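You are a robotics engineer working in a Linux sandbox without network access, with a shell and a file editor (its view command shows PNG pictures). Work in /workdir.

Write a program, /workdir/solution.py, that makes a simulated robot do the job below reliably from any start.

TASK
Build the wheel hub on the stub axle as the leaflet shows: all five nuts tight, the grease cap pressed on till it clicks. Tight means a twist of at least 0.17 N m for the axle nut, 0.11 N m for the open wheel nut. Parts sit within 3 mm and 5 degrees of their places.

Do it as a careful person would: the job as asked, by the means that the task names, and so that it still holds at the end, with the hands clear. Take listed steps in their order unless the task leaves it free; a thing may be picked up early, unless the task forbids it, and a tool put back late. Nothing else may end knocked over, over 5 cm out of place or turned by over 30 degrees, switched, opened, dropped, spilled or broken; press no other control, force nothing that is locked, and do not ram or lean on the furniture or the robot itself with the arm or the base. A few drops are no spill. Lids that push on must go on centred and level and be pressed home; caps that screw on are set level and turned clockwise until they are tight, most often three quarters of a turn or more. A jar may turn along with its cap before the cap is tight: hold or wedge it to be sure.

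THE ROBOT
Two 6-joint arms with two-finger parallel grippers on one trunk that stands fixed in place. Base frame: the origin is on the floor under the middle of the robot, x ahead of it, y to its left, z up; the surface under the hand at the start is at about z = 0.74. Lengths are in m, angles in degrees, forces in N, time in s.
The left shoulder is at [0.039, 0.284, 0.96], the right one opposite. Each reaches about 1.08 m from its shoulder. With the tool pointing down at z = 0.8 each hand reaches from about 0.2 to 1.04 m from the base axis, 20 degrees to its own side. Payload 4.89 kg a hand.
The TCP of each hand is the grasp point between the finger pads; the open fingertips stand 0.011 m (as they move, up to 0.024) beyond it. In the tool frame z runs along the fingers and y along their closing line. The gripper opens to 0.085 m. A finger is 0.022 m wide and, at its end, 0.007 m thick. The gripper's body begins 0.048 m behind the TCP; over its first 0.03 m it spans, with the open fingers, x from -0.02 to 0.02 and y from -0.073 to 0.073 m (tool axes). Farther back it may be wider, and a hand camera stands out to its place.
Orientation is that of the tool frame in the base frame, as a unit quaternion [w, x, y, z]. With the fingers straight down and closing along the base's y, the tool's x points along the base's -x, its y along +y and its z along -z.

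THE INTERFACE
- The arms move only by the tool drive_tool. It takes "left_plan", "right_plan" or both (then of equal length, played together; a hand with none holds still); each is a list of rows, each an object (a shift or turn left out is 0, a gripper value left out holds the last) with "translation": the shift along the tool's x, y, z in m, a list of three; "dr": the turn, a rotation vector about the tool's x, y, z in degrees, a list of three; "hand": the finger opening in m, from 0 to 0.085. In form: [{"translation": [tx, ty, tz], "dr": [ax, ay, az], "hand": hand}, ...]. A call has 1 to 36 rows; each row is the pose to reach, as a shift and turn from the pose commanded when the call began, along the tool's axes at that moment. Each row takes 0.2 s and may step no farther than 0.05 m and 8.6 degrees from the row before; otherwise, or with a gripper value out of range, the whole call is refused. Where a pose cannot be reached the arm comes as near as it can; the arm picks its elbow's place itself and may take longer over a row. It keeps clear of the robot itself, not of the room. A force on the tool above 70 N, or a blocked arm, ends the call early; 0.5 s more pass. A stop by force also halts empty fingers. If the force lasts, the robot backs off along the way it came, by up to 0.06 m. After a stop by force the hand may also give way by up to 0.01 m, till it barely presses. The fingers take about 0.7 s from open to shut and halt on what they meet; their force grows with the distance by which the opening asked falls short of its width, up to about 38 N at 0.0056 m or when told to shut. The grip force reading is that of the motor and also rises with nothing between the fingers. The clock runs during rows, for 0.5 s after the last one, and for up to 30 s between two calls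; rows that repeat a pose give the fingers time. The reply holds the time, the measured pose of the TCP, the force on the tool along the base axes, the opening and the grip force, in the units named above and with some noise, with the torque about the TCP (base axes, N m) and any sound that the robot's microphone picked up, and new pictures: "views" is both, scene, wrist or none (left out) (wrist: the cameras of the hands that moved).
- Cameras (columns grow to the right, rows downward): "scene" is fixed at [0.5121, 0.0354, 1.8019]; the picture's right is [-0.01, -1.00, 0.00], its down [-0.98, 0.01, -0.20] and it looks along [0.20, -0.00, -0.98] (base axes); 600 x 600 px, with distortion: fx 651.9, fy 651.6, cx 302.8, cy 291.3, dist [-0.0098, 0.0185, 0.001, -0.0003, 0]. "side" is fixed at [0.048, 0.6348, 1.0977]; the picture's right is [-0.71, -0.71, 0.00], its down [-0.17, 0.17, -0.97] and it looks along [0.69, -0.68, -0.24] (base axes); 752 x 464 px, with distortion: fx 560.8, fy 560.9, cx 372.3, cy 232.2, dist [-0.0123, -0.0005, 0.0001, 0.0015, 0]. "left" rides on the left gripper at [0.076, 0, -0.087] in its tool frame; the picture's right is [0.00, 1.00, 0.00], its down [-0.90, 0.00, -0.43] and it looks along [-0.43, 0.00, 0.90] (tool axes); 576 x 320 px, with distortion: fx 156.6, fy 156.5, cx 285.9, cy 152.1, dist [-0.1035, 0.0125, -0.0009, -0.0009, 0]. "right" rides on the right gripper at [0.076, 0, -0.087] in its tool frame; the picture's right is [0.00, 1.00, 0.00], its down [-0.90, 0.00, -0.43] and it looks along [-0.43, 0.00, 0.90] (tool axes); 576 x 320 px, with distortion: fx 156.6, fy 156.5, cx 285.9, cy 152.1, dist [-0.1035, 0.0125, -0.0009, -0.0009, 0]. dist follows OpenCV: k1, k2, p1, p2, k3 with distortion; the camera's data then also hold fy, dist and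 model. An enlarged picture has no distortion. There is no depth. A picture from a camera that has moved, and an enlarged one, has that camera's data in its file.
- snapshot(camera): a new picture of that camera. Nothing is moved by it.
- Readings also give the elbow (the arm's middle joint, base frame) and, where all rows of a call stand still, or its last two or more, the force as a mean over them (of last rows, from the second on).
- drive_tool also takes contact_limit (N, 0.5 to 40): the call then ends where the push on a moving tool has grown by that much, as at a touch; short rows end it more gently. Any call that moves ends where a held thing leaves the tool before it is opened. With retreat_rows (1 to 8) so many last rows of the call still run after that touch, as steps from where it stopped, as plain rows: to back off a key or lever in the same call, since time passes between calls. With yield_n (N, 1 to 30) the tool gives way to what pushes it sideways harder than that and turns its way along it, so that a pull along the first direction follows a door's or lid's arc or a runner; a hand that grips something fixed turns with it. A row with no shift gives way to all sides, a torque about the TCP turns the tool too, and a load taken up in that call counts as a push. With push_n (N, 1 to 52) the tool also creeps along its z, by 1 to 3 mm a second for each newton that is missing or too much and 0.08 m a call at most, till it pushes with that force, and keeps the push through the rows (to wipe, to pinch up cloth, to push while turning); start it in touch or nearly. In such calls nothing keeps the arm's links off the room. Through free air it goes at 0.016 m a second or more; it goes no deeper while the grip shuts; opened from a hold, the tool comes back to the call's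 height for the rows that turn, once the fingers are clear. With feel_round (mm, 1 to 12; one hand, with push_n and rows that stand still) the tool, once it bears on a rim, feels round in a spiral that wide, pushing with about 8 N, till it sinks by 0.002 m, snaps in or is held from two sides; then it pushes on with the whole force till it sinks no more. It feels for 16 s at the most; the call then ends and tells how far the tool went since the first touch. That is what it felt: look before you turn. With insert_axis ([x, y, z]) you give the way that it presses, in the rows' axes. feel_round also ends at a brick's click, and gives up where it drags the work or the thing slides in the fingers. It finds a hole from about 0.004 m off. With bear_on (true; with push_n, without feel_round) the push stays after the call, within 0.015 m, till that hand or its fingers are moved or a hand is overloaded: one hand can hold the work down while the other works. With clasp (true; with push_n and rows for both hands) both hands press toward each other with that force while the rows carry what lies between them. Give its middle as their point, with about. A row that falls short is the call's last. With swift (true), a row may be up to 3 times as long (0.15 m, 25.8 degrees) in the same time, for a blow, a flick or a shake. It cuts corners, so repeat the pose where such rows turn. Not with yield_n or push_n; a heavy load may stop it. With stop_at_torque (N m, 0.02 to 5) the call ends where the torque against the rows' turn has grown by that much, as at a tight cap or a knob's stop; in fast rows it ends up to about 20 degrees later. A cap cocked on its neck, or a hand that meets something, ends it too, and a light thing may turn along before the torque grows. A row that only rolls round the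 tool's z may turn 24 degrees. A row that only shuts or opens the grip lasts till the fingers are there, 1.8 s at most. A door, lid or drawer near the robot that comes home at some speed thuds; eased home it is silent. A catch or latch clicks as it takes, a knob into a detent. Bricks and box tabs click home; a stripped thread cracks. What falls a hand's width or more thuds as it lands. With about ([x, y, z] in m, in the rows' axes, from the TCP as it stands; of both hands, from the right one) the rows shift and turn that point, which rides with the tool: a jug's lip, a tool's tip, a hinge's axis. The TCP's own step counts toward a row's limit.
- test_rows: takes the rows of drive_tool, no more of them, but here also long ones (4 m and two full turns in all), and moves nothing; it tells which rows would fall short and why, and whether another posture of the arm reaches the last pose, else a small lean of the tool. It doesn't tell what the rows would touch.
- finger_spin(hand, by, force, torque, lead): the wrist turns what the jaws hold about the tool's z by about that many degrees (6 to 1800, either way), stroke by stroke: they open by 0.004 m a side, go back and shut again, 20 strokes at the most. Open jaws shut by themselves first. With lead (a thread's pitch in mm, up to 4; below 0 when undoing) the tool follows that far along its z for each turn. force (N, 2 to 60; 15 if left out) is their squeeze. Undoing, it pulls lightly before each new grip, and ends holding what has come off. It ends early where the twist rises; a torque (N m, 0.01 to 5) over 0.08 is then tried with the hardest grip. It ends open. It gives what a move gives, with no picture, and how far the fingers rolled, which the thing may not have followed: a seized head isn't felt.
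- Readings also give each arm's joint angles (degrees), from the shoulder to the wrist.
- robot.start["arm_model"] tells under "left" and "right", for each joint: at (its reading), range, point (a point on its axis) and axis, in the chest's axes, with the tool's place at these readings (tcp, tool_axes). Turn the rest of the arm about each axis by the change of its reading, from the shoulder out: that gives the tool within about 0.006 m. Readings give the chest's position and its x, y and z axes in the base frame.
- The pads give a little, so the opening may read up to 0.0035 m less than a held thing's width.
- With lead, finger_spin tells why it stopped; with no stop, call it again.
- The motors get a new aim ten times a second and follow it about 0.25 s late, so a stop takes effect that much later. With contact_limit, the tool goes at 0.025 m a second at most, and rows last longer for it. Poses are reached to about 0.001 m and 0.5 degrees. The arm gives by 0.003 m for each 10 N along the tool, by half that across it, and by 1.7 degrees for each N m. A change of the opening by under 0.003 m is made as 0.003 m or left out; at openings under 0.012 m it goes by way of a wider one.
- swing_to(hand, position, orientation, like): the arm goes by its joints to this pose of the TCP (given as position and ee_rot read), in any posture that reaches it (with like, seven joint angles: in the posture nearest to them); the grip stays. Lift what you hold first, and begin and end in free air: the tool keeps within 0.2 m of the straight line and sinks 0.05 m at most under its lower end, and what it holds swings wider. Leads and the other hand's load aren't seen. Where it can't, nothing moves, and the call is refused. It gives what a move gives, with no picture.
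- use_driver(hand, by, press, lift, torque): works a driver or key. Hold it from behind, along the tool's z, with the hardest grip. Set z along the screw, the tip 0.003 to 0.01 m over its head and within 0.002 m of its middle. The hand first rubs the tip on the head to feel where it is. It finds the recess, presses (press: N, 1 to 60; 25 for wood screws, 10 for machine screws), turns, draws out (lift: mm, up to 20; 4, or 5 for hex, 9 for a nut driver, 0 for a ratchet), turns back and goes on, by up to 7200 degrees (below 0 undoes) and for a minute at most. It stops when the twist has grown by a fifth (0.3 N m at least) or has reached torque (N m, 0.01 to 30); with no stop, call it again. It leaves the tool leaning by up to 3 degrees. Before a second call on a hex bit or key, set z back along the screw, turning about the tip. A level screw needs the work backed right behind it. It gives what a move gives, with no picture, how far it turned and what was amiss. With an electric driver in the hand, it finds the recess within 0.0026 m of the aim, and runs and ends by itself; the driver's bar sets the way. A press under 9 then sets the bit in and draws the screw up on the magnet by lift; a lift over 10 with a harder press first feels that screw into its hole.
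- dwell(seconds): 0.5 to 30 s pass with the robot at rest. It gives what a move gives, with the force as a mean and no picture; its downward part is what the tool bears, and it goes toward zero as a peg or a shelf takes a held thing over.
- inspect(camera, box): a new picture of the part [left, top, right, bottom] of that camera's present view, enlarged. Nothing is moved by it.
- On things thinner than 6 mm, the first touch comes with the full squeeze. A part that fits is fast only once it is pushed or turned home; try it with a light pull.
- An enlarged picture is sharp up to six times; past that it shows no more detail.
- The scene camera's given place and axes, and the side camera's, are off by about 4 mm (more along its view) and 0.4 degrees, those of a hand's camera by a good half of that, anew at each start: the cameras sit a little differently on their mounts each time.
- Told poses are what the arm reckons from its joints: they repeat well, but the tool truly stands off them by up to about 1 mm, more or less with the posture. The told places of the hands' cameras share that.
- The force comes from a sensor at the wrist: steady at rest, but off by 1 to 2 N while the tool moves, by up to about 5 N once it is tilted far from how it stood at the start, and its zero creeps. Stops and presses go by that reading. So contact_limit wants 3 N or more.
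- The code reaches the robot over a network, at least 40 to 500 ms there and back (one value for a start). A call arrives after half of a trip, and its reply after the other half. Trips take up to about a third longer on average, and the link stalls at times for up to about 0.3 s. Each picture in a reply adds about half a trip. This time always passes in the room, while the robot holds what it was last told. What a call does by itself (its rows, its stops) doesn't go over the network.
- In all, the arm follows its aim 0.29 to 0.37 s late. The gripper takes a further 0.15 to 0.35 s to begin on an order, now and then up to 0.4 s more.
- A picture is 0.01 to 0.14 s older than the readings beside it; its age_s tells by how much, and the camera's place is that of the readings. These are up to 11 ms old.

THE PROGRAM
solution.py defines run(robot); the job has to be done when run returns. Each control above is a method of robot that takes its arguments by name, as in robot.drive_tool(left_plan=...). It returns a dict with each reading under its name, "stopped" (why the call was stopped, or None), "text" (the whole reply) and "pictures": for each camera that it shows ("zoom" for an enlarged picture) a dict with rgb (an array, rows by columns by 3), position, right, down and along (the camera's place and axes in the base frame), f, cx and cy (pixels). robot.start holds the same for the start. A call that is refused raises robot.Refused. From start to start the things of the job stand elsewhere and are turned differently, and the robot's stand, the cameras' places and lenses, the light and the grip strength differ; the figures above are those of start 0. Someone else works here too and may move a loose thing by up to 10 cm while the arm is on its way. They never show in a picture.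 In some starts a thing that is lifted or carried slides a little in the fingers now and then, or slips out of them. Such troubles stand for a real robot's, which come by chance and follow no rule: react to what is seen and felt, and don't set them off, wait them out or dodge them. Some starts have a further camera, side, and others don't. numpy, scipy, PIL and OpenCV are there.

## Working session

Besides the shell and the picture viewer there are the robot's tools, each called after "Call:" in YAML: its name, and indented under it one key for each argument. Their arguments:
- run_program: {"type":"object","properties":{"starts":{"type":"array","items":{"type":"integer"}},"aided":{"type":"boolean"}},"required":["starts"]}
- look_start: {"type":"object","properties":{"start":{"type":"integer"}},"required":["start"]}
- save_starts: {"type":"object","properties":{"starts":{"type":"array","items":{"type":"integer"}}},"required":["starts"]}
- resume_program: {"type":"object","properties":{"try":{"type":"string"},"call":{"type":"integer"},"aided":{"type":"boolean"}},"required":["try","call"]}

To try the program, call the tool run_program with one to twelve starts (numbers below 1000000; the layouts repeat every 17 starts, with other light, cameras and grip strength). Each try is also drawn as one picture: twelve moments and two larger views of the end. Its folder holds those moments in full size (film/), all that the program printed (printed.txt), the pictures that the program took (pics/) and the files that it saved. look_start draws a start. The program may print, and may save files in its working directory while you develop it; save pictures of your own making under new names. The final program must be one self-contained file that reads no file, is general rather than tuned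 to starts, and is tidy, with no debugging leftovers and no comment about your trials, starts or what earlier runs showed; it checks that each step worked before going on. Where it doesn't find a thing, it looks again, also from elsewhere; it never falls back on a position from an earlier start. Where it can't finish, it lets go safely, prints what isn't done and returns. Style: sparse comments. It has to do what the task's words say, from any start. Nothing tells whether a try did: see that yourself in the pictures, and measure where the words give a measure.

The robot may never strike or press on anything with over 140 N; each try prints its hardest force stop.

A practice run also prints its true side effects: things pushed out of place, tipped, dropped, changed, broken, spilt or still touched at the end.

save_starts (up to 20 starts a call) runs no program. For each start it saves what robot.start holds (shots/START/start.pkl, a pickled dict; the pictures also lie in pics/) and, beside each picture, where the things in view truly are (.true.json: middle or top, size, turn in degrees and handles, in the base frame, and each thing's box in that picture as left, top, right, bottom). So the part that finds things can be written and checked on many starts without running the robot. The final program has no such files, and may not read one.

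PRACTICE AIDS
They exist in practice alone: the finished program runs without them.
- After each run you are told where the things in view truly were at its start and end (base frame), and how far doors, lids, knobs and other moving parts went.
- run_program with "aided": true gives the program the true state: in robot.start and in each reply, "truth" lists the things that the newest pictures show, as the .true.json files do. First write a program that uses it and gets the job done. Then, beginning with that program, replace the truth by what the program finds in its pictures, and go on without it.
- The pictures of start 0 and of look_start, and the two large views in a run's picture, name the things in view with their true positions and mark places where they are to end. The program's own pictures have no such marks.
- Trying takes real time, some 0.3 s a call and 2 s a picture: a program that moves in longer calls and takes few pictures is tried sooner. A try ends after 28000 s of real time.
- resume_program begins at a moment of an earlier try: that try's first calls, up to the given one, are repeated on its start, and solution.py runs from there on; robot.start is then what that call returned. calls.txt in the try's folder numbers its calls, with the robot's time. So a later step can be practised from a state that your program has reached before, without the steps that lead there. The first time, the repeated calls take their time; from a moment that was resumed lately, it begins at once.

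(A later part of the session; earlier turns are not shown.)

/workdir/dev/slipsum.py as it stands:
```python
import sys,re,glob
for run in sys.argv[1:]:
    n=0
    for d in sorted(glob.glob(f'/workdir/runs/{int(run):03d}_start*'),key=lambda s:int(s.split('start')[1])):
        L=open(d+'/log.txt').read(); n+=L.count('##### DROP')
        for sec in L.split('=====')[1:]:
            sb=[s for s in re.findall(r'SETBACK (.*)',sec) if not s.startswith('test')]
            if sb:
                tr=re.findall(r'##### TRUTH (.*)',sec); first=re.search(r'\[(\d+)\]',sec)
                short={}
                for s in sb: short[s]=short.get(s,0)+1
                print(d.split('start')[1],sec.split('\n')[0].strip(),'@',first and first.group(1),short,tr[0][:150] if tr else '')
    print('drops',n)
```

Call:
run_program:
  starts: [183,184,185,186,187,188,189,190,191,192,193,194]
  aided: true

```text
start 183: the program ran to its end; ended at 2550 s after 808 calls; force stops 0; side effects: none; picture: runs/042_start183/film.png
truly, at the start (base frame, m): sealed bearing middle [0.567, -0.028, 0.747], turned 81.0 degrees; sealed bearing middle [0.887, -0.04, 0.747], turned 99.0 degrees; spacer tube middle [0.835, 0.132, 0.751], turned -117.0 degrees; wheel hub middle [0.602, 0.153, 0.766], turned 122.0 degrees; thrust washer middle [0.568, -0.15, 0.759], turned -83.0 degrees; axle nut middle [0.76, 0.014, 0.747], turned -14.0 degrees; grease cap middle [0.72, -0.3, 0.756], turned -134.0 degrees; open wheel nut middle [0.685, -0.162, 0.749], turned -122.0 degrees; open wheel nut middle [0.862, 0.056, 0.749], turned -92.0 degrees; open wheel nut middle [0.639, -0.018, 0.749], turned 102.0 degrees; open wheel nut middle [0.851, -0.138, 0.749], turned 19.0 degrees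; washer peg middle [0.568, -0.15, 0.751], turned -83.0 degrees
truly, at the end (base frame, m): sealed bearing middle [0.72, 0.15, 0.787], turned 29.0 degrees; sealed bearing middle [0.72, 0.15, 0.823], turned 126.0 degrees; spacer tube middle [0.72, 0.15, 0.805], turned 97.0 degrees; wheel hub middle [0.72, 0.15, 0.806], turned 90.0 degrees; thrust washer middle [0.719, 0.15, 0.831], turned -11.0 degrees; axle nut middle [0.72, 0.15, 0.84], turned -27.0 degrees; grease cap middle [0.72, 0.15, 0.84], turned -106.0 degrees; open wheel nut middle [0.671, 0.199, 0.813], turned -15.0 degrees; open wheel nut middle [0.77, 0.199, 0.813], turned -45.0 degrees; open wheel nut middle [0.671, 0.1, 0.813], turned 135.0 degrees; open wheel nut middle [0.77, 0.1, 0.813], turned -134.0 degrees
Looking again: test drop bearing.
Looking again: test drop spacer.
Looking again: test drop hub.
Looking again: test drop bearing.
Looking again: test drop washer.
Looking again: test drop axle nut.
Looking again: test drop grease cap.
Looking again: test drop wheel nut.
Looking again: test drop wheel nut.
Looking again: test drop wheel nut.
Looking again: test drop wheel nut.

start 184: the program ran to its end; ended at 803 s after 326 calls; force stops 0; side effects: none; picture: runs/042_start184/film.png
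truly, at the start (base frame, m): sealed bearing middle [0.787, -0.142, 0.747], turned -62.0 degrees; sealed bearing middle [0.897, 0.046, 0.747], turned -113.0 degrees; spacer tube middle [0.899, 0.193, 0.751], turned 132.0 degrees; wheel hub middle [0.849, 0.46, 0.766], turned -57.0 degrees; thrust washer middle [0.655, -0.176, 0.759], turned -82.0 degrees; axle nut middle [0.745, -0.244, 0.747], turned 139.0 degrees; grease cap middle [0.717, 0.029, 0.756], turned 5.0 degrees; open wheel nut middle [0.9, -0.25, 0.749], turned -90.0 degrees; open wheel nut middle [0.678, 0.229, 0.749], turned -151.0 degrees; open wheel nut middle [0.703, -0.105, 0.749], turned -28.0 degrees; open wheel nut middle [0.851, -0.063, 0.749], turned 174.0 degrees; washer peg middle [0.655, -0.176, 0.751], turned -82.0 degrees
truly, at the end (base frame, m): sealed bearing middle [0.787, -0.142, 0.747], turned -62.0 degrees; sealed bearing middle [0.77, 0.15, 0.787], turned 13.0 degrees; spacer tube middle [0.848, 0.171, 0.754], turned 127.0 degrees; wheel hub middle [0.849, 0.46, 0.766], turned -57.0 degrees; thrust washer middle [0.655, -0.176, 0.759], turned -82.0 degrees; axle nut middle [0.745, -0.244, 0.747], turned 139.0 degrees; grease cap middle [0.717, 0.029, 0.756], turned 5.0 degrees; open wheel nut middle [0.9, -0.25, 0.749], turned -90.0 degrees; open wheel nut middle [0.678, 0.229, 0.749], turned -151.0 degrees; open wheel nut middle [0.703, -0.105, 0.749], turned -28.0 degrees; open wheel nut middle [0.851, -0.063, 0.749], turned 174.0 degrees
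Looking again: test drop bearing.
Looking again: test drop spacer.
Looking again: something is in the way at the spacer.
Looking again: something is in the way at the spacer.
Looking again: something is in the way at the spacer.
Looking again: something is in the way at the spacer.
Looking again: something is in the way at the spacer.
Looking again: something is in the way at the spacer.
Looking again: something is in the way at the spacer.
Looking again: something is in the way at the spacer.
Not done: spacer, making room for the hub, hub, outer bearing, washer, axle nut, grease cap, wheel nut 1, wheel nut 2, wheel nut 3, wheel nut 4, turning the hub as the leaflet shows (something is in the way at the spacer).

start 185: the program ran to its end; ended at 762 s after 407 calls; force stops 0; side effects: axle spacer on the floor; picture: runs/042_start185/film.png
truly, at the start (base frame, m): sealed bearing middle [0.737, -0.095, 0.747], turned -13.0 degrees; sealed bearing middle [0.629, -0.081, 0.747], turned 3.0 degrees; spacer tube middle [0.726, -0.337, 0.751], turned 112.0 degrees; wheel hub middle [0.668, 0.229, 0.766], turned 24.0 degrees; thrust washer middle [0.651, -0.259, 0.759], turned -87.0 degrees; axle nut middle [0.535, -0.116, 0.747], turned -17.0 degrees; grease cap middle [0.886, -0.155, 0.756], turned -102.0 degrees; open wheel nut middle [0.768, -0.16, 0.749], turned 39.0 degrees; open wheel nut middle [0.62, -0.33, 0.749], turned -43.0 degrees; open wheel nut middle [0.552, -0.351, 0.749], turned -134.0 degrees; open wheel nut middle [0.796, -0.269, 0.749], turned -81.0 degrees; washer peg middle [0.651, -0.259, 0.751], turned -87.0 degrees
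truly, at the end (base frame, m): sealed bearing middle [0.72, 0.05, 0.787], turned 1.0 degrees; sealed bearing middle [0.629, -0.081, 0.747], turned 3.0 degrees; spacer tube middle [2.068, -3.578, 0.014], turned -80.0 degrees; wheel hub middle [0.668, 0.229, 0.766], turned 24.0 degrees; thrust washer middle [0.651, -0.259, 0.759], turned -87.0 degrees; axle nut middle [0.535, -0.116, 0.747], turned -17.0 degrees; grease cap middle [0.886, -0.155, 0.756], turned -102.0 degrees; open wheel nut middle [0.768, -0.16, 0.749], turned 39.0 degrees; open wheel nut middle [0.62, -0.33, 0.749], turned -43.0 degrees; open wheel nut middle [0.552, -0.351, 0.749], turned -134.0 degrees; open wheel nut middle [0.796, -0.269, 0.749], turned -81.0 degrees
Looking again: test drop bearing.
Looking again: the spacer slipped out of the fingers.
Looking again: test drop spacer.
Looking again: the spacer is not where it was seen.
Looking again: the spacer is not where it was seen.
Looking again: the spacer is not where it was seen.
Looking again: the spacer is not where it was seen.
Looking again: the spacer is not where it was seen.
Looking again: the spacer is not where it was seen.
Looking again: the spacer is not where it was seen.
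Not done: spacer, making room for the hub, hub, outer bearing, washer, axle nut, grease cap, wheel nut 1, wheel nut 2, wheel nut 3, wheel nut 4, turning the hub as the leaflet shows (the spacer is not where it was seen).

start 186: the program ran to its end; ended at 2406 s after 871 calls; force stops 0; side effects: none; picture: runs/042_start186/film.png
truly, at the start (base frame, m): sealed bearing middle [0.702, 0.138, 0.747], turned 37.0 degrees; sealed bearing middle [1.0, -0.069, 0.747], turned 96.0 degrees; spacer tube middle [0.75, 0.206, 0.751], turned 96.0 degrees; wheel hub middle [0.899, 0.395, 0.766], turned -114.0 degrees; thrust washer middle [0.758, -0.196, 0.759], turned -72.0 degrees; axle nut middle [0.81, -0.038, 0.747], turned 177.0 degrees; grease cap middle [0.866, -0.243, 0.756], turned -42.0 degrees; open wheel nut middle [0.734, -0.28, 0.749], turned 78.0 degrees; open wheel nut middle [0.701, -0.025, 0.749], turned -101.0 degrees; open wheel nut middle [0.988, 0.01, 0.749], turned -12.0 degrees; open wheel nut middle [0.907, -0.087, 0.749], turned -18.0 degrees; washer peg middle [0.758, -0.196, 0.751], turned -72.0 degrees
truly, at the end (base frame, m): sealed bearing middle [0.82, 0.1, 0.787], turned 34.0 degrees; sealed bearing middle [0.82, 0.1, 0.823], turned 38.0 degrees; spacer tube middle [0.82, 0.1, 0.805], turned 164.0 degrees; wheel hub middle [0.82, 0.1, 0.806], turned 180.0 degrees; thrust washer middle [0.82, 0.1, 0.832], turned -106.0 degrees; axle nut middle [0.82, 0.1, 0.84], turned -143.0 degrees; grease cap middle [0.82, 0.1, 0.84], turned -24.0 degrees; open wheel nut middle [0.771, 0.051, 0.813], turned -165.0 degrees; open wheel nut middle [0.87, 0.149, 0.813], turned -45.0 degrees; open wheel nut middle [0.87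, 0.05, 0.813], turned -75.0 degrees; open wheel nut middle [0.771, 0.15, 0.813], turned -15.0 degrees
Looking again: test drop bearing.
Looking again: the spacer is not where it was seen.
Looking again: test drop spacer.
Looking again: test drop hub.
Looking again: test drop bearing.
Looking again: test drop washer.
Looking again: test drop axle nut.
Looking again: the grease cap slipped out of the fingers.
Looking again: test drop grease cap.
Looking again: test drop wheel nut.
Looking again: test drop wheel nut.
Looking again: the wheel nut slipped out of the fingers.
Looking again: test drop wheel nut.
Looking again: test drop wheel nut.

start 187: the program ran to its end; ended at 2535 s after 1164 calls; force stops 0; side effects: none; picture: runs/042_start187/film.png
truly, at the start (base frame, m): sealed bearing middle [0.645, -0.131, 0.747], turned -77.0 degrees; sealed bearing middle [0.553, -0.16, 0.747], turned 85.0 degrees; spacer tube middle [0.641, -0.058, 0.751], turned 158.0 degrees; wheel hub middle [0.659, 0.341, 0.766], turned -17.0 degrees; thrust washer middle [0.675, -0.215, 0.759], turned -114.0 degrees; axle nut middle [0.764, -0.02, 0.747], turned -126.0 degrees; grease cap middle [0.857, -0.003, 0.756], turned 91.0 degrees; open wheel nut middle [0.732, -0.076, 0.749], turned 72.0 degrees; open wheel nut middle [0.793, 0.194, 0.749], turned -164.0 degrees; open wheel nut middle [0.651, 0.006, 0.749], turned -173.0 degrees; open wheel nut middle [0.774, -0.18, 0.749], turned 67.0 degrees; washer peg middle [0.675, -0.215, 0.751], turned -114.0 degrees
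truly, at the end (base frame, m): sealed bearing middle [0.72, 0.1, 0.787], turned -51.0 degrees; sealed bearing middle [0.72, 0.1, 0.823], turned 155.0 degrees; spacer tube middle [0.72, 0.1, 0.805], turned 46.0 degrees; wheel hub middle [0.72, 0.099, 0.806], turned 0.0 degrees; thrust washer middle [0.72, 0.1, 0.832], turned -81.0 degrees; axle nut middle [0.72, 0.1, 0.84], turned 151.0 degrees; grease cap middle [0.72, 0.099, 0.84], turned 18.0 degrees; open wheel nut middle [0.671, 0.149, 0.813], turned -76.0 degrees; open wheel nut middle [0.77, 0.149, 0.813], turned -105.0 degrees; open wheel nut middle [0.671, 0.05, 0.813], turned -165.0 degrees; open wheel nut middle [0.77, 0.05, 0.813], turned 45.0 degrees
Looking again: the bearing slipped out of the fingers.
Looking again: test drop bearing.
Looking again: test drop spacer.
Looking again: the wheel nut slipped out of the fingers.
Looking again: test drop hub.
Looking again: the bearing slipped out of the fingers.
Looking again: test drop bearing.
Looking again: test drop washer.
Looking again: test drop axle nut.
Looking again: test drop grease cap.
Looking again: test drop wheel nut.
Looking again: the wheel nut slipped out of the fingers.
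Looking again: test drop wheel nut.
Looking again: the wheel nut slipped out of the fingers.
Looking again: test drop wheel nut.
Looking again: the wheel nut slipped out of the fingers.
Looking again: the wheel nut slipped out of the fingers.
Looking again: test drop wheel nut.

start 188: the program ran to its end; ended at 888 s after 499 calls; force stops 0; side effects: axle spacer on the floor; picture: runs/042_start188/film.png
truly, at the start (base frame, m): sealed bearing middle [0.912, 0.01, 0.747], turned 24.0 degrees; sealed bearing middle [0.714, -0.118, 0.747], turned -31.0 degrees; spacer tube middle [0.738, 0.166, 0.751], turned -47.0 degrees; wheel hub middle [0.866, 0.425, 0.766], turned 151.0 degrees; thrust washer middle [0.721, -0.26, 0.759], turned -78.0 degrees; axle nut middle [0.78, -0.006, 0.747], turned 125.0 degrees; grease cap middle [0.659, 0.041, 0.756], turned -9.0 degrees; open wheel nut middle [0.826, 0.275, 0.749], turned -155.0 degrees; open wheel nut middle [0.683, 0.196, 0.749], turned -5.0 degrees; open wheel nut middle [0.881, -0.118, 0.749], turned 7.0 degrees; open wheel nut middle [0.806, -0.116, 0.749], turned -9.0 degrees; washer peg middle [0.721, -0.26, 0.751], turned -78.0 degrees
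truly, at the end (base frame, m): sealed bearing middle [0.912, 0.01, 0.747], turned 24.0 degrees; sealed bearing middle [0.82, 0.1, 0.787], turned -31.0 degrees; spacer tube middle [-0.027, 0.094, 0.014], turned 178.0 degrees; wheel hub middle [0.866, 0.425, 0.766], turned 151.0 degrees; thrust washer middle [0.721, -0.26, 0.759], turned -78.0 degrees; axle nut middle [0.78, -0.006, 0.747], turned 125.0 degrees; grease cap middle [0.659, 0.041, 0.756], turned -9.0 degrees; open wheel nut middle [0.826, 0.275, 0.749], turned -155.0 degrees; open wheel nut middle [0.683, 0.196, 0.749], turned -5.0 degrees; open wheel nut middle [0.881, -0.118, 0.749], turned 7.0 degrees; open wheel nut middle [0.806, -0.116, 0.749], turned -9.0 degrees
Looking again: the bearing is not where it was seen.
Looking again: test drop bearing.
Looking again: test drop spacer.
Looking again: the spacer is not where it was seen.
Looking again: the spacer is not where it was seen.
Looking again: the spacer is not where it was seen.
Looking again: the spacer is not where it was seen.
Looking again: the spacer is not where it was seen.
Looking again: the spacer is not where it was seen.
Looking again: the spacer is not where it was seen.
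Looking again: the spacer is not where it was seen.
Not done: spacer, making room for the hub, hub, outer bearing, washer, axle nut, grease cap, wheel nut 1, wheel nut 2, wheel nut 3, wheel nut 4, turning the hub as the leaflet shows (the spacer is not where it was seen).

start 189: the program ran to its end; ended at 2402 s after 944 calls; force stops 0; side effects: none; picture: runs/042_start189/film.png
truly, at the start (base frame, m): sealed bearing middle [0.928, 0.181, 0.747], turned -179.0 degrees; sealed bearing middle [0.698, 0.003, 0.747], turned -154.0 degrees; spacer tube middle [0.619, 0.144, 0.751], turned 158.0 degrees; wheel hub middle [0.821, 0.406, 0.766], turned -109.0 degrees; thrust washer middle [0.716, -0.088, 0.759], turned -70.0 degrees; axle nut middle [0.921, 0.1, 0.747], turned -87.0 degrees; grease cap middle [0.848, -0.037, 0.756], turned -107.0 degrees; open wheel nut middle [0.694, 0.249, 0.749], turned 129.0 degrees; open wheel nut middle [0.936, -0.184, 0.749], turned -29.0 degrees; open wheel nut middle [0.729, -0.206, 0.749], turned -121.0 degrees; open wheel nut middle [0.838, -0.152, 0.749], turned 177.0 degrees; washer peg middle [0.716, -0.088, 0.751], turned -70.0 degrees
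truly, at the end (base frame, m): sealed bearing middle [0.77, 0.15, 0.823], turned 136.0 degrees; sealed bearing middle [0.77, 0.15, 0.787], turned -142.0 degrees; spacer tube middle [0.77, 0.15, 0.805], turned 130.0 degrees; wheel hub middle [0.77, 0.15, 0.806], turned -90.0 degrees; thrust washer middle [0.771, 0.15, 0.832], turned 61.0 degrees; axle nut middle [0.77, 0.15, 0.84], turned -21.0 degrees; grease cap middle [0.77, 0.15, 0.84], turned -176.0 degrees; open wheel nut middle [0.82, 0.199, 0.813], turned 135.0 degrees; open wheel nut middle [0.82, 0.1, 0.813], turned -15.0 degrees; open wheel nut middle [0.721, 0.1, 0.813], turned -105.0 degrees; open wheel nut middle [0.721, 0.199, 0.813], turned -15.0 degrees
Looking again: test drop bearing.
Looking again: test drop spacer.
Looking again: test drop hub.
Looking again: test drop bearing.
Looking again: test drop washer.
Looking again: test drop axle nut.
Looking again: test drop grease cap.
Looking again: test drop wheel nut.
Looking again: test drop wheel nut.
Looking again: the wheel nut slipped out of the fingers.
Looking again: the wheel nut slipped out of the fingers.
Looking again: test drop wheel nut.
Looking again: test drop wheel nut.
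Looking again: the wheel nut slipped out of the fingers.

start 190: the program ran to its end; ended at 2368 s after 837 calls; force stops 0; side effects: none; picture: runs/042_start190/film.png
truly, at the start (base frame, m): sealed bearing middle [0.843, 0.19, 0.747], turned -146.0 degrees; sealed bearing middle [0.601, 0.021, 0.747], turned -19.0 degrees; spacer tube middle [0.695, 0.095, 0.751], turned -20.0 degrees; wheel hub middle [0.724, 0.459, 0.766], turned 153.0 degrees; thrust washer middle [0.716, -0.181, 0.759], turned -109.0 degrees; axle nut middle [0.585, -0.08, 0.747], turned -141.0 degrees; grease cap middle [0.781, 0.054, 0.756], turned -54.0 degrees; open wheel nut middle [0.554, -0.162, 0.749], turned 158.0 degrees; open wheel nut middle [0.584, 0.222, 0.749], turned -111.0 degrees; open wheel nut middle [0.85, -0.049, 0.749], turned -67.0 degrees; open wheel nut middle [0.747, -0.107, 0.749], turned 170.0 degrees; washer peg middle [0.716, -0.181, 0.751], turned -109.0 degrees
truly, at the end (base frame, m): sealed bearing middle [0.72, 0.2, 0.787], turned -176.0 degrees; sealed bearing middle [0.72, 0.2, 0.823], turned -39.0 degrees; spacer tube middle [0.72, 0.2, 0.805], turned -68.0 degrees; wheel hub middle [0.72, 0.199, 0.806], turned 90.0 degrees; thrust washer middle [0.721, 0.199, 0.832], turned -156.0 degrees; axle nut middle [0.72, 0.2, 0.84], turned -10.0 degrees; grease cap middle [0.72, 0.199, 0.84], turned -52.0 degrees; open wheel nut middle [0.671, 0.15, 0.813], turned -105.0 degrees; open wheel nut middle [0.671, 0.249, 0.813], turned 45.0 degrees; open wheel nut middle [0.77, 0.15, 0.813], turned -74.0 degrees; open wheel nut middle [0.77, 0.249, 0.813], turned -105.0 degrees
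Looking again: the bearing slipped out of the fingers.
Looking again: test drop bearing.
Looking again: test drop spacer.
Looking again: test drop hub.
Looking again: test drop bearing.
Looking again: test drop washer.
Looking again: test drop axle nut.
Looking again: test drop grease cap.
Looking again: test drop wheel nut.
Looking again: test drop wheel nut.
Looking again: test drop wheel nut.
Looking again: test drop wheel nut.

start 191: the program ran to its end; ended at 2334 s after 925 calls; force stops 0; side effects: none; picture: runs/042_start191/film.png
truly, at the start (base frame, m): sealed bearing middle [0.784, 0.072, 0.747], turned 154.0 degrees; sealed bearing middle [0.781, -0.136, 0.747], turned 26.0 degrees; spacer tube middle [0.696, -0.314, 0.751], turned 90.0 degrees; wheel hub middle [0.641, 0.377, 0.766], turned -52.0 degrees; thrust washer middle [0.565, -0.291, 0.759], turned -68.0 degrees; axle nut middle [0.76, -0.295, 0.747], turned -22.0 degrees; grease cap middle [0.562, -0.035, 0.756], turned 156.0 degrees; open wheel nut middle [0.849, -0.203, 0.749], turned 78.0 degrees; open wheel nut middle [0.694, -0.053, 0.749], turned -48.0 degrees; open wheel nut middle [0.771, -0.008, 0.749], turned -51.0 degrees; open wheel nut middle [0.949, -0.223, 0.749], turned -37.0 degrees; washer peg middle [0.565, -0.291, 0.751], turned -68.0 degrees
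truly, at the end (base frame, m): sealed bearing middle [0.67, 0.1, 0.787], turned 64.0 degrees; sealed bearing middle [0.67, 0.1, 0.823], turned 38.0 degrees; spacer tube middle [0.67, 0.1, 0.805], turned -144.0 degrees; wheel hub middle [0.67, 0.1, 0.806], turned -90.0 degrees; thrust washer middle [0.67, 0.1, 0.832], turned -18.0 degrees; axle nut middle [0.67, 0.1, 0.84], turned -85.0 degrees; grease cap middle [0.67, 0.1, 0.84], turned -105.0 degrees; open wheel nut middle [0.62, 0.051, 0.813], turned 135.0 degrees; open wheel nut middle [0.719, 0.15, 0.813], turned 74.0 degrees; open wheel nut middle [0.719, 0.051, 0.813], turned -75.0 degrees; open wheel nut middle [0.62, 0.15, 0.813], turned -75.0 degrees; washer peg middle [0.565, -0.291, 0.751], turned -68.0 degrees
Looking again: test drop bearing.
Looking again: test drop spacer.
Looking again: test drop hub.
Looking again: test drop bearing.
Looking again: test drop washer.
Looking again: test drop axle nut.
Looking again: test drop grease cap.
Looking again: test drop wheel nut.
Looking again: test drop wheel nut.
Looking again: test drop wheel nut.
Looking again: neither hand gets at the wheel nut.
Looking again: the wheel nut is not where it was seen.
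Looking again: test drop wheel nut.

start 192: the program ran to its end; ended at 1871 s after 1016 calls; force stops 0; side effects: axle bearing1 on the floor; picture: runs/042_start192/film.png
truly, at the start (base frame, m): sealed bearing middle [0.816, 0.014, 0.747], turned 54.0 degrees; sealed bearing middle [0.586, 0.214, 0.747], turned -115.0 degrees; spacer tube middle [0.576, 0.037, 0.751], turned -177.0 degrees; wheel hub middle [0.8, 0.366, 0.766], turned 125.0 degrees; thrust washer middle [0.591, -0.136, 0.759], turned -62.0 degrees; axle nut middle [0.924, 0.01, 0.747], turned -130.0 degrees; grease cap middle [0.894, -0.193, 0.756], turned -36.0 degrees; open wheel nut middle [0.723, -0.001, 0.749], turned 23.0 degrees; open wheel nut middle [0.596, -0.06, 0.749], turned 6.0 degrees; open wheel nut middle [0.928, -0.085, 0.749], turned 162.0 degrees; open wheel nut middle [0.771, -0.299, 0.749], turned -147.0 degrees; washer peg middle [0.591, -0.136, 0.751], turned -62.0 degrees
truly, at the end (base frame, m): sealed bearing middle [0.72, 0.15, 0.787], turned 94.0 degrees; sealed bearing middle [-0.668, 0.579, 0.023], turned -117.0 degrees; spacer tube middle [0.72, 0.15, 0.805], turned 132.0 degrees; wheel hub middle [0.721, 0.15, 0.806], turned 90.0 degrees; thrust washer middle [0.591, -0.136, 0.759], turned -62.0 degrees; axle nut middle [0.924, 0.01, 0.747], turned -130.0 degrees; grease cap middle [0.894, -0.193, 0.756], turned -36.0 degrees; open wheel nut middle [0.723, -0.001, 0.749], turned 23.0 degrees; open wheel nut middle [0.596, -0.06, 0.749], turned 6.0 degrees; open wheel nut middle [0.928, -0.085, 0.749], turned 162.0 degrees; open wheel nut middle [0.771, -0.299, 0.749], turned -147.0 degrees
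Looking again: test drop bearing.
Looking again: the bearing slipped out of the fingers.
Looking again: the fingers did not close squarely on the bearing.
Looking again: the bearing slipped out of the fingers.
Looking again: test drop spacer.
Looking again: the bearing is not where it was seen.
Looking again: the bearing is not where it was seen.
Looking again: the bearing is not where it was seen.
Looking again: the bearing is not where it was seen.
Looking again: the bearing is not where it was seen.
Looking again: test drop hub.
Looking again: the bearing is not where it was seen.
Looking again: the bearing is not where it was seen.
Looking again: the bearing is not where it was seen.
Looking again: the bearing is not where it was seen.
Looking again: the bearing is not where it was seen.
Looking again: the bearing is not where it was seen.
Looking again: the bearing is not where it was seen.
Looking again: the bearing is not where it was seen.
Looking again: the bearing is not where it was seen.
Not done: outer bearing, washer, axle nut, grease cap, wheel nut 1, wheel nut 2, wheel nut 3, wheel nut 4, turning the hub as the leaflet shows (the bearing is not where it was seen).

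start 193: the program ran to its end; ended at 987 s after 466 calls; force stops 0; side effects: none; picture: runs/042_start193/film.png
truly, at the start (base frame, m): sealed bearing middle [0.668, 0.014, 0.747], turned 1.0 degrees; sealed bearing middle [0.785, -0.069, 0.747], turned -174.0 degrees; spacer tube middle [0.935, 0.234, 0.751], turned -112.0 degrees; wheel hub middle [0.728, 0.318, 0.766], turned -158.0 degrees; thrust washer middle [0.676, -0.171, 0.759], turned -70.0 degrees; axle nut middle [0.847, -0.026, 0.747], turned -108.0 degrees; grease cap middle [0.919, -0.1, 0.756], turned 97.0 degrees; open wheel nut middle [0.985, 0.041, 0.749], turned 129.0 degrees; open wheel nut middle [0.88, 0.038, 0.749], turned -22.0 degrees; open wheel nut middle [0.92, 0.011, 0.749], turned 15.0 degrees; open wheel nut middle [0.701, 0.153, 0.749], turned -168.0 degrees; washer peg middle [0.676, -0.171, 0.751], turned -70.0 degrees
truly, at the end (base frame, m): sealed bearing middle [0.82, 0.15, 0.787], turned -33.0 degrees; sealed bearing middle [0.785, -0.069, 0.747], turned -174.0 degrees; spacer tube middle [0.843, 0.183, 0.767], turned -154.0 degrees; wheel hub middle [0.728, 0.318, 0.766], turned -158.0 degrees; thrust washer middle [0.676, -0.171, 0.759], turned -70.0 degrees; axle nut middle [0.847, -0.026, 0.747], turned -108.0 degrees; grease cap middle [0.919, -0.1, 0.756], turned 97.0 degrees; open wheel nut middle [0.985, 0.041, 0.749], turned 129.0 degrees; open wheel nut middle [0.88, 0.038, 0.749], turned -22.0 degrees; open wheel nut middle [0.92, 0.011, 0.749], turned 15.0 degrees; open wheel nut middle [0.701, 0.153, 0.749], turned -168.0 degrees
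Looking again: test drop bearing.
Looking again: the spacer slipped out of the fingers.
Looking again: test drop spacer.
Looking again: the spacer is not where it was seen.
Looking again: the spacer is not where it was seen.
Looking again: the spacer is not where it was seen.
Looking again: the spacer is not where it was seen.
Looking again: the spacer is not where it was seen.
Looking again: the spacer is not where it was seen.
Looking again: the spacer is not where it was seen.
Not done: spacer, making room for the hub, hub, outer bearing, washer, axle nut, grease cap, wheel nut 1, wheel nut 2, wheel nut 3, wheel nut 4, turning the hub as the leaflet shows (the spacer is not where it was seen).

start 194: the program ran to its end; ended at 2765 s after 1217 calls; force stops 0; side effects: none; picture: runs/042_start194/film.png
truly, at the start (base frame, m): sealed bearing middle [0.815, 0.211, 0.747], turned 76.0 degrees; sealed bearing middle [0.748, -0.088, 0.747], turned 128.0 degrees; spacer tube middle [0.712, -0.222, 0.751], turned 111.0 degrees; wheel hub middle [0.65, 0.344, 0.766], turned 88.0 degrees; thrust washer middle [0.613, -0.275, 0.759], turned -101.0 degrees; axle nut middle [0.854, 0.052, 0.747], turned -109.0 degrees; grease cap middle [0.926, -0.259, 0.756], turned 87.0 degrees; open wheel nut middle [0.747, 0.196, 0.749], turned 72.0 degrees; open wheel nut middle [0.548, -0.065, 0.749], turned 148.0 degrees; open wheel nut middle [0.587, -0.018, 0.749], turned 59.0 degrees; open wheel nut middle [0.621, -0.171, 0.749], turned 29.0 degrees; washer peg middle [0.613, -0.275, 0.751], turned -101.0 degrees
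truly, at the end (base frame, m): sealed bearing middle [0.72, 0.1, 0.787], turned 56.0 degrees; sealed bearing middle [0.72, 0.1, 0.823], turned 52.0 degrees; spacer tube middle [0.72, 0.1, 0.805], turned 140.0 degrees; wheel hub middle [0.72, 0.1, 0.806], turned 78.0 degrees; thrust washer middle [0.72, 0.099, 0.832], turned -123.0 degrees; axle nut middle [0.72, 0.1, 0.84], turned -149.0 degrees; grease cap middle [0.72, 0.1, 0.84], turned -46.0 degrees; open wheel nut middle [0.779, 0.138, 0.813], turned -177.0 degrees; open wheel nut middle [0.213, 0.025, 0.055], turned 39.0 degrees; open wheel nut middle [0.682, 0.158, 0.813], turned 153.0 degrees; open wheel nut middle [0.661, 0.062, 0.813], turned 64.0 degrees
Looking again: test drop bearing.
Looking again: test drop spacer.
Looking again: test drop hub.
Looking again: test drop bearing.
Looking again: test drop washer.
Looking again: test drop axle nut.
Looking again: the grease cap is not where it was seen.
Looking again: test drop grease cap.
Looking again: test drop wheel nut.
Looking again: test drop wheel nut.
Looking again: test drop wheel nut.
Looking again: the wheel nut is not where it was seen.
Looking again: the wheel nut is not where it was seen.
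Looking again: the wheel nut is not where it was seen.
Looking again: the wheel nut is not where it was seen.
Looking again: neither hand gets at the wheel nut.
Looking again: the wheel nut is not where it was seen.
Looking again: neither hand gets at the wheel nut.
Looking again: neither hand gets at the wheel nut.
Looking again: neither hand gets at the wheel nut.
Not done: wheel nut 4, turning the hub as the leaflet shows (neither hand gets at the wheel nut).
```

```bash
cd /workdir; python3 dev/slipsum.py 42 | cut -c1-260; echo; awk '/===== spacer/{f=1} f' runs/042_start184/log.txt | head -48 | cut -c1-200
```

```text
184 spacer @ 81 {'something is in the way at the spacer': 9} spacer [[848, 171, 754]] axle [770. 149. 739.]
185 spacer @ 67 {'the spacer slipped out of the fingers': 1, 'the spacer is not where it was seen': 8} spacer [[2068, -3578, 14]] axle [722.  50. 740.]
186 spacer @ 68 {'the spacer is not where it was seen': 1} spacer [[827, 176, 751]] axle [820. 100. 739.]
186 grease cap @ 398 {'the grease cap slipped out of the fingers': 1} grease cap [[762, -66, 756]] axle [820. 100. 739.]
186 wheel nut 3 @ 653 {'the wheel nut slipped out of the fingers': 1} wheel nut [[765, 56, 813], [875, 143, 813], [988, 10, 749], [713, -31, 749]] axle [820. 100. 739.]
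187 inner bearing @ 26 {'the bearing slipped out of the fingers': 1} bearing [[700, -44, 747], [553, -160, 747]] axle [720. 100. 739.]
187 making room for the hub @ 172 {'the wheel nut slipped out of the fingers': 1} 
187 outer bearing @ 331 {'the bearing slipped out of the fingers': 1} bearing [[720, 100, 787], [638, -118, 747]] axle [720. 100. 739.]
187 wheel nut 1 @ 668 {'the wheel nut slipped out of the fingers': 1} wheel nut [[732, -80, 749], [802, 249, 749], [623, -28, 749], [774, -180, 749]] axle [720. 100. 739.]
187 wheel nut 3 @ 841 {'the wheel nut slipped out of the fingers': 3} wheel nut [] axle [720. 100. 739.]
188 inner bearing @ 26 {'the bearing is not where it was seen': 1} bearing [[912, 10, 747], [766, -95, 747]] axle [821.  99. 739.]
188 spacer @ 102 {'the spacer is not where it was seen': 9} spacer [[-27, 94, 14]] axle [821.  99. 739.]
189 wheel nut 2 @ 549 {'the wheel nut slipped out of the fingers': 2} wheel nut [[825, 194, 813], [936, -184, 749], [682, -183, 750], [838, -152, 749]] axle [771. 150. 739.]
189 wheel nut 4 @ 803 {'the wheel nut slipped out of the fingers': 1} wheel nut [[828, 188, 813], [788, 27, 750], [711, 111, 813], [732, 208, 813]] axle [771. 150. 739.]
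190 inner bearing @ 26 {'the bearing slipped out of the fingers': 1} bearing [[837, 189, 747], [601, 21, 747]] axle [721. 200. 739.]
191 wheel nut 4 @ 752 {'neither hand gets at the wheel nut': 1, 'the wheel nut is not where it was seen': 1} wheel nut [] axle [670. 100. 739.]
192 inner bearing @ 22 {'the bearing slipped out of the fingers': 2, 'the fingers did not close squarely on the bearing': 1} bearing [[816, 14, 747], [606, 210, 747]] axle [721. 149. 739.]
192 making room for the hub @ 197 {'the bearing is not where it was seen': 5} 
192 outer bearing @ 416 {'the bearing is not where it was seen': 10} 
193 spacer @ 76 {'the spacer slipped out of the fingers': 1, 'the spacer is not where it was seen': 8} spacer [[843, 183, 767]] axle [822. 150. 740.]
194 grease cap @ 443 {'the grease cap is not where it was seen': 1} grease cap [[747, -40, 756]] axle [720.  98. 739.]
194 wheel nut 4 @ 828 {'the wheel nut is not where it was seen': 5, 'neither hand gets at the wheel nut': 5} 
drops 87

    ===== spacer
    grip <tool [898.8 192.4 771.1] yaw 170.0 lean [ 0. -0.] m 0.00> room 16.3
[81] 167.4 L drive_ n5 h41  [898.9 192.3 888.6] yaw -10.1 [ 0.1 -0.2] F [-0.4  0.1 -0.4] T [-0.03 -0.05 -0.01] w 40.8 g 0.0 
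[82] 171.3 L drive_ n15  {'contact_limit': 8} [898.6 192.4 820.3] yaw -10.1 [ 0.1 -0.4] F [-0.1 -0.3  0.1] T [ 0.04 -0.01  0.03] w 40.8 g 0.1 
    look <spacer [898.8 192.4 739.4] yaw -2.3 lean [ 0. -0.] m 0.93> -> <spacer [899.5 193.4 739.4] yaw 0.0 lean [0. 0.] m 0.94> [0.94]
[84] 173.0 L drive_ n2 h41 {'contact_limit': 8} [899.4 193.3 820.6] yaw -10.1 [ 0.1 -0.4] F [-0.2 -0.4 -0.1] T [ 0.04 -0.02  0.02] w 40.8 g 0.0 
[85] 176.1 L drive_ n11  {'contact_limit': 8} [899.9 193.2 770.8] yaw -10.1 [0.1 0.2] F [-0.1 -0.5  0.4] T [ 0.05 -0.03  0.04] w 40.8 g 0.1 
[86] 177.7 L drive_ n1 h0  [899.9 193.2 771. ] yaw -10.1 [0.1 0.2] F [ 0.  -0.5  0.4] T [0.06 0.01 0.02] w 27.5 g 23.1 
[87] 178.8 L drive_ n1   [899.9 193.2 771. ] yaw -10.1 [0.1 0.2] F [ 0.1 -0.5  0.5] T [ 0.08 -0.01  0.04] w 27.5 g 22.7 
[88] 181.7 L drive_ n10   [899.5 193.6 896.4] yaw -10.1 [0.1 0.2] F [ 0.1  0.  -0.6] T [-0.01  0.01  0.01] w 27.5 g 22.4 
[89] 183.4 L drive_ n4 h36  [769.9 149.6 896. ] yaw -11.1 [ 0.1 -0.1] F [ 0.1 -0.1 -0.3] T [0.02 0.03 0.  ] w 35.6 g 0.3 heard: thud
    ##### DROP spacer [770. 150. 896.]
    SETBACK test drop spacer
[90] 184.8 L drive_ n1 h49  [770.3 149.5 896.2] yaw -11.1 [ 0. -0.] F [ 0.1 -0.  -0.3] T [-0.02  0.04  0.01] w 48.9 g 0.2 
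[91] 189.3 L drive_ n17 h85  [ 320.4  549.3 1001.2] yaw -0.0 [-0.2  0.3] F [ 0.2 -0.2 -0.4] T [0.02 0.01 0.  ] w 85.3 g 0.1 
    large <hub [849.3 460.7 742.5] yaw -11.8 lean [ 0.  -0.1] m 0.85> [0.85, 0.31, 0.71, 0.39]
    stock hub(849,461,739 0.85) peg(652,-177,739 0.97) washer(656,-181,747 1.00) grease cap(715,28,739 0.91) wheel nut(849,-64,739 0.97) axle nut(743,-245,739 0.95) wheel nut(897,-251,739 0.96) wheel 
    stock hub(849,461,739 0.85) peg(652,-177,739 0.97) washer(656,-181,747 1.00) grease cap(715,28,739 0.91) wheel nut(849,-64,739 0.97) axle nut(743,-245,739 0.95) spacer(848,170,739 T 0.95) wheel nu
    ##### TRUTH spacer [[848, 171, 754]] axle [770. 149. 739.]
[105] 219.5 L drive_ n17 h85  [770.7 149.6 905. ] yaw -11.1 [ 0. -0.] F [-0.2  0.4  0.1] T [-0.06 -0.01  0.01] w 85.3 g 0.1 
    spindle <spacer [769.6 149.4 793.9] yaw 44.9 lean [ 0.3 -0. ] m 0.47> off [-0.52 -0.12  0.5 ]
[107] 222.7 L drive_ n9 h85  [770.8 150.  905.3] yaw 48.7 [-0.2  0.2] F [ 0.4  0.6 -0.3] T [-0.08  0.07  0.01] w 85.3 g 0.0 
    spindle <spacer [769.8 149.8 793.6] yaw 44.9 lean [-0.5  0.3] m 0.53> off [-0.35  0.26  0.24]
    grip <tool [848.5 170.2 768.7] yaw 21.5 lean [  6.6 -16.7] m 0.00> room 2.7
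[109] 235.7 L drive_ n30 h48  [849.3 170.3 890.6] yaw -158.5 [  6.5 -16.6] F [ 0.  -0.4  0.3] T [0.05 0.01 0.  ] w 48.3 g 0.0 
[110] 239.3 L drive_ n14  {'contact_limit': 8} [848.6 170.4 826.3] yaw -158.5 [  6.5 -16.4] F [ 0.6 -0.2  0.3] T [0.02 0.08 0.02] w 48.3 g 0.1 
    look <spacer [839.1 163.4 753.4] yaw 34.7 lean [-53.6  72.3] m 0.95> -> <spacer [839.1 164.6 753.9] yaw 37.9 lean [-54.1  71.9] m 0.89> [0.33, 0.89]
[112] 243.0 L drive_ n2 h48 {'contact_limit': 8} [848.6 171.3 826.2] yaw -158.1 [  6.6 -16.4] F [ 0.8 -0.7  0.7] T [0.1  0.12 0.03] w 48.3 g 0.1 
[113] 246.2 L drive_ n13  {'contact_limit': 8} [848.4 170.7 784.3] yaw -158.1 [  6.6 -16.3] F [ 0.8 -0.2  1.2] T [0.   0.15 0.01] w 48.3 g 0.0 stopped in row 12 (left hand): CONTACT
    SETBACK something is in the way at the spacer
[114] 247.7 L drive_ n1 h61  [848.2 170.7 784.8] yaw -158.1 [  6.6 -16.6] F [ 0.7 -0.2  1.4] T [0.02 0.15 0.01] w 61.3 g 0.1 
[115] 250.3 L drive_ n9   [848.  170.8 890.7] yaw -158.0 [  6.6 -16.9] F [ 0.4 -0.6 -0.1] T [0.1  0.03 0.  ] w 61.3 g 0.1 
[116] 255.8 L drive_ n23 h85  [317.9 547.5 998.6] yaw 0.1 [ 0.2 -0.2] F [ 0.9 -0.2  0. ] T [0.04 0.13 0.01] w 85.3 g 0.0 
    large <hub [849.3 460.7 742.4] yaw -11.8 lean [ 0.  -0.1] m 0.85> [0.85, 0.31, 0.71, 0.4]
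    stock hub(849,461,739 0.85) peg(652,-177,739 0.97) washer(656,-181,747 1.00) grease cap(715,28,739 0.91) wheel nut(849,-64,739 0.97) axle nut(743,-245,739 0.95) wheel nut(897,-251,739 0.96) wheel 
    stock hub(849,461,739 0.85) peg(652,-177,739 0.97) washer(656,-181,747 1.00) grease cap(715,28,739 0.91) wheel nut(849,-64,739 0.97) axle nut(743,-245,739 0.95) spacer(848,170,739 T 0.95) wheel nu
    ##### TRUTH spacer [[848, 171, 754]] axle [770. 149. 739.]
[130] 286.4 L drive_ n17 h85  [770.2 150.2 905.8] yaw -11.1 [-0.1  0. ] F [ 0.5 -0.1 -0.5] T [0.01 0.08 0.01] w 85.3 g 0.0 
    spindle <spacer [769.7 149.6 794.1] yaw 44.9 lean [-0.1 -0.6] m 0.47> off [-0.47  0.06  0.68]
[132] 289.7 L drive_ n9 h85  [770.2 150.3 905.9] yaw 48.9 [ 0.  -0.1] F [ 0.3  0.  -0.8] T [0.   0.05 0.  ] w 85.3 g 0.0 
    spindle <spacer [769.8 149.7 793.5] yaw 44.9 lean [-1.1  0.3] m 0.51> off [-0.31  0.21  0.08]
    grip <tool [848.6 170.2 768.7] yaw 21.6 lean [  6.6 -16.7] m 0.00> room 2.7
[134] 302.8 L drive_ n30 h48  [848.7 171.3 891.4] yaw -158.3 [  6.6 -16.7] F [ 0.5 -1.5  0.2] T [0.18 0.06 0.05] w 48.3 g 0.1 
[135] 306.5 L drive_ n14  {'contact_limit': 8} [848.7 171.  825.9] yaw -158.2 [  6.6 -16.7] F [ 0.9 -1.   0.5] T [0.13 0.13 0.05] w 48.3 g 0.1 
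    look <spacer [839.1 163.4 753.4] yaw 34.8 lean [-53.6  72.2] m 0.95> -> <spacer [839.  164.5 753.7] yaw -143.8 lean [ 54.  -71.9] m 0.86> [0.34, 0.86, 0.86, 0.86, 0.38, 0.43]
[137] 310.6 L drive_ n2 h48 {'contact_limit': 8} [848.7 171.  827.2] yaw -158.2 [  6.6 -16.7] F [ 0.5 -1.1  0.5] T [0.14 0.09 0.04] w 48.3 g 0.1 
[138] 313.5 L drive_ n13  {'contact_limit': 8} [848.3 171.7 784.6] yaw -158.3 [  6.6 -16.4] F [ 0.4 -0.8  0.7] T [0.1  0.09 0.03] w 48.3 g 0.1 stopped in row 11 (left hand): CONTACT
    SETBACK something is in the way at the spacer
```

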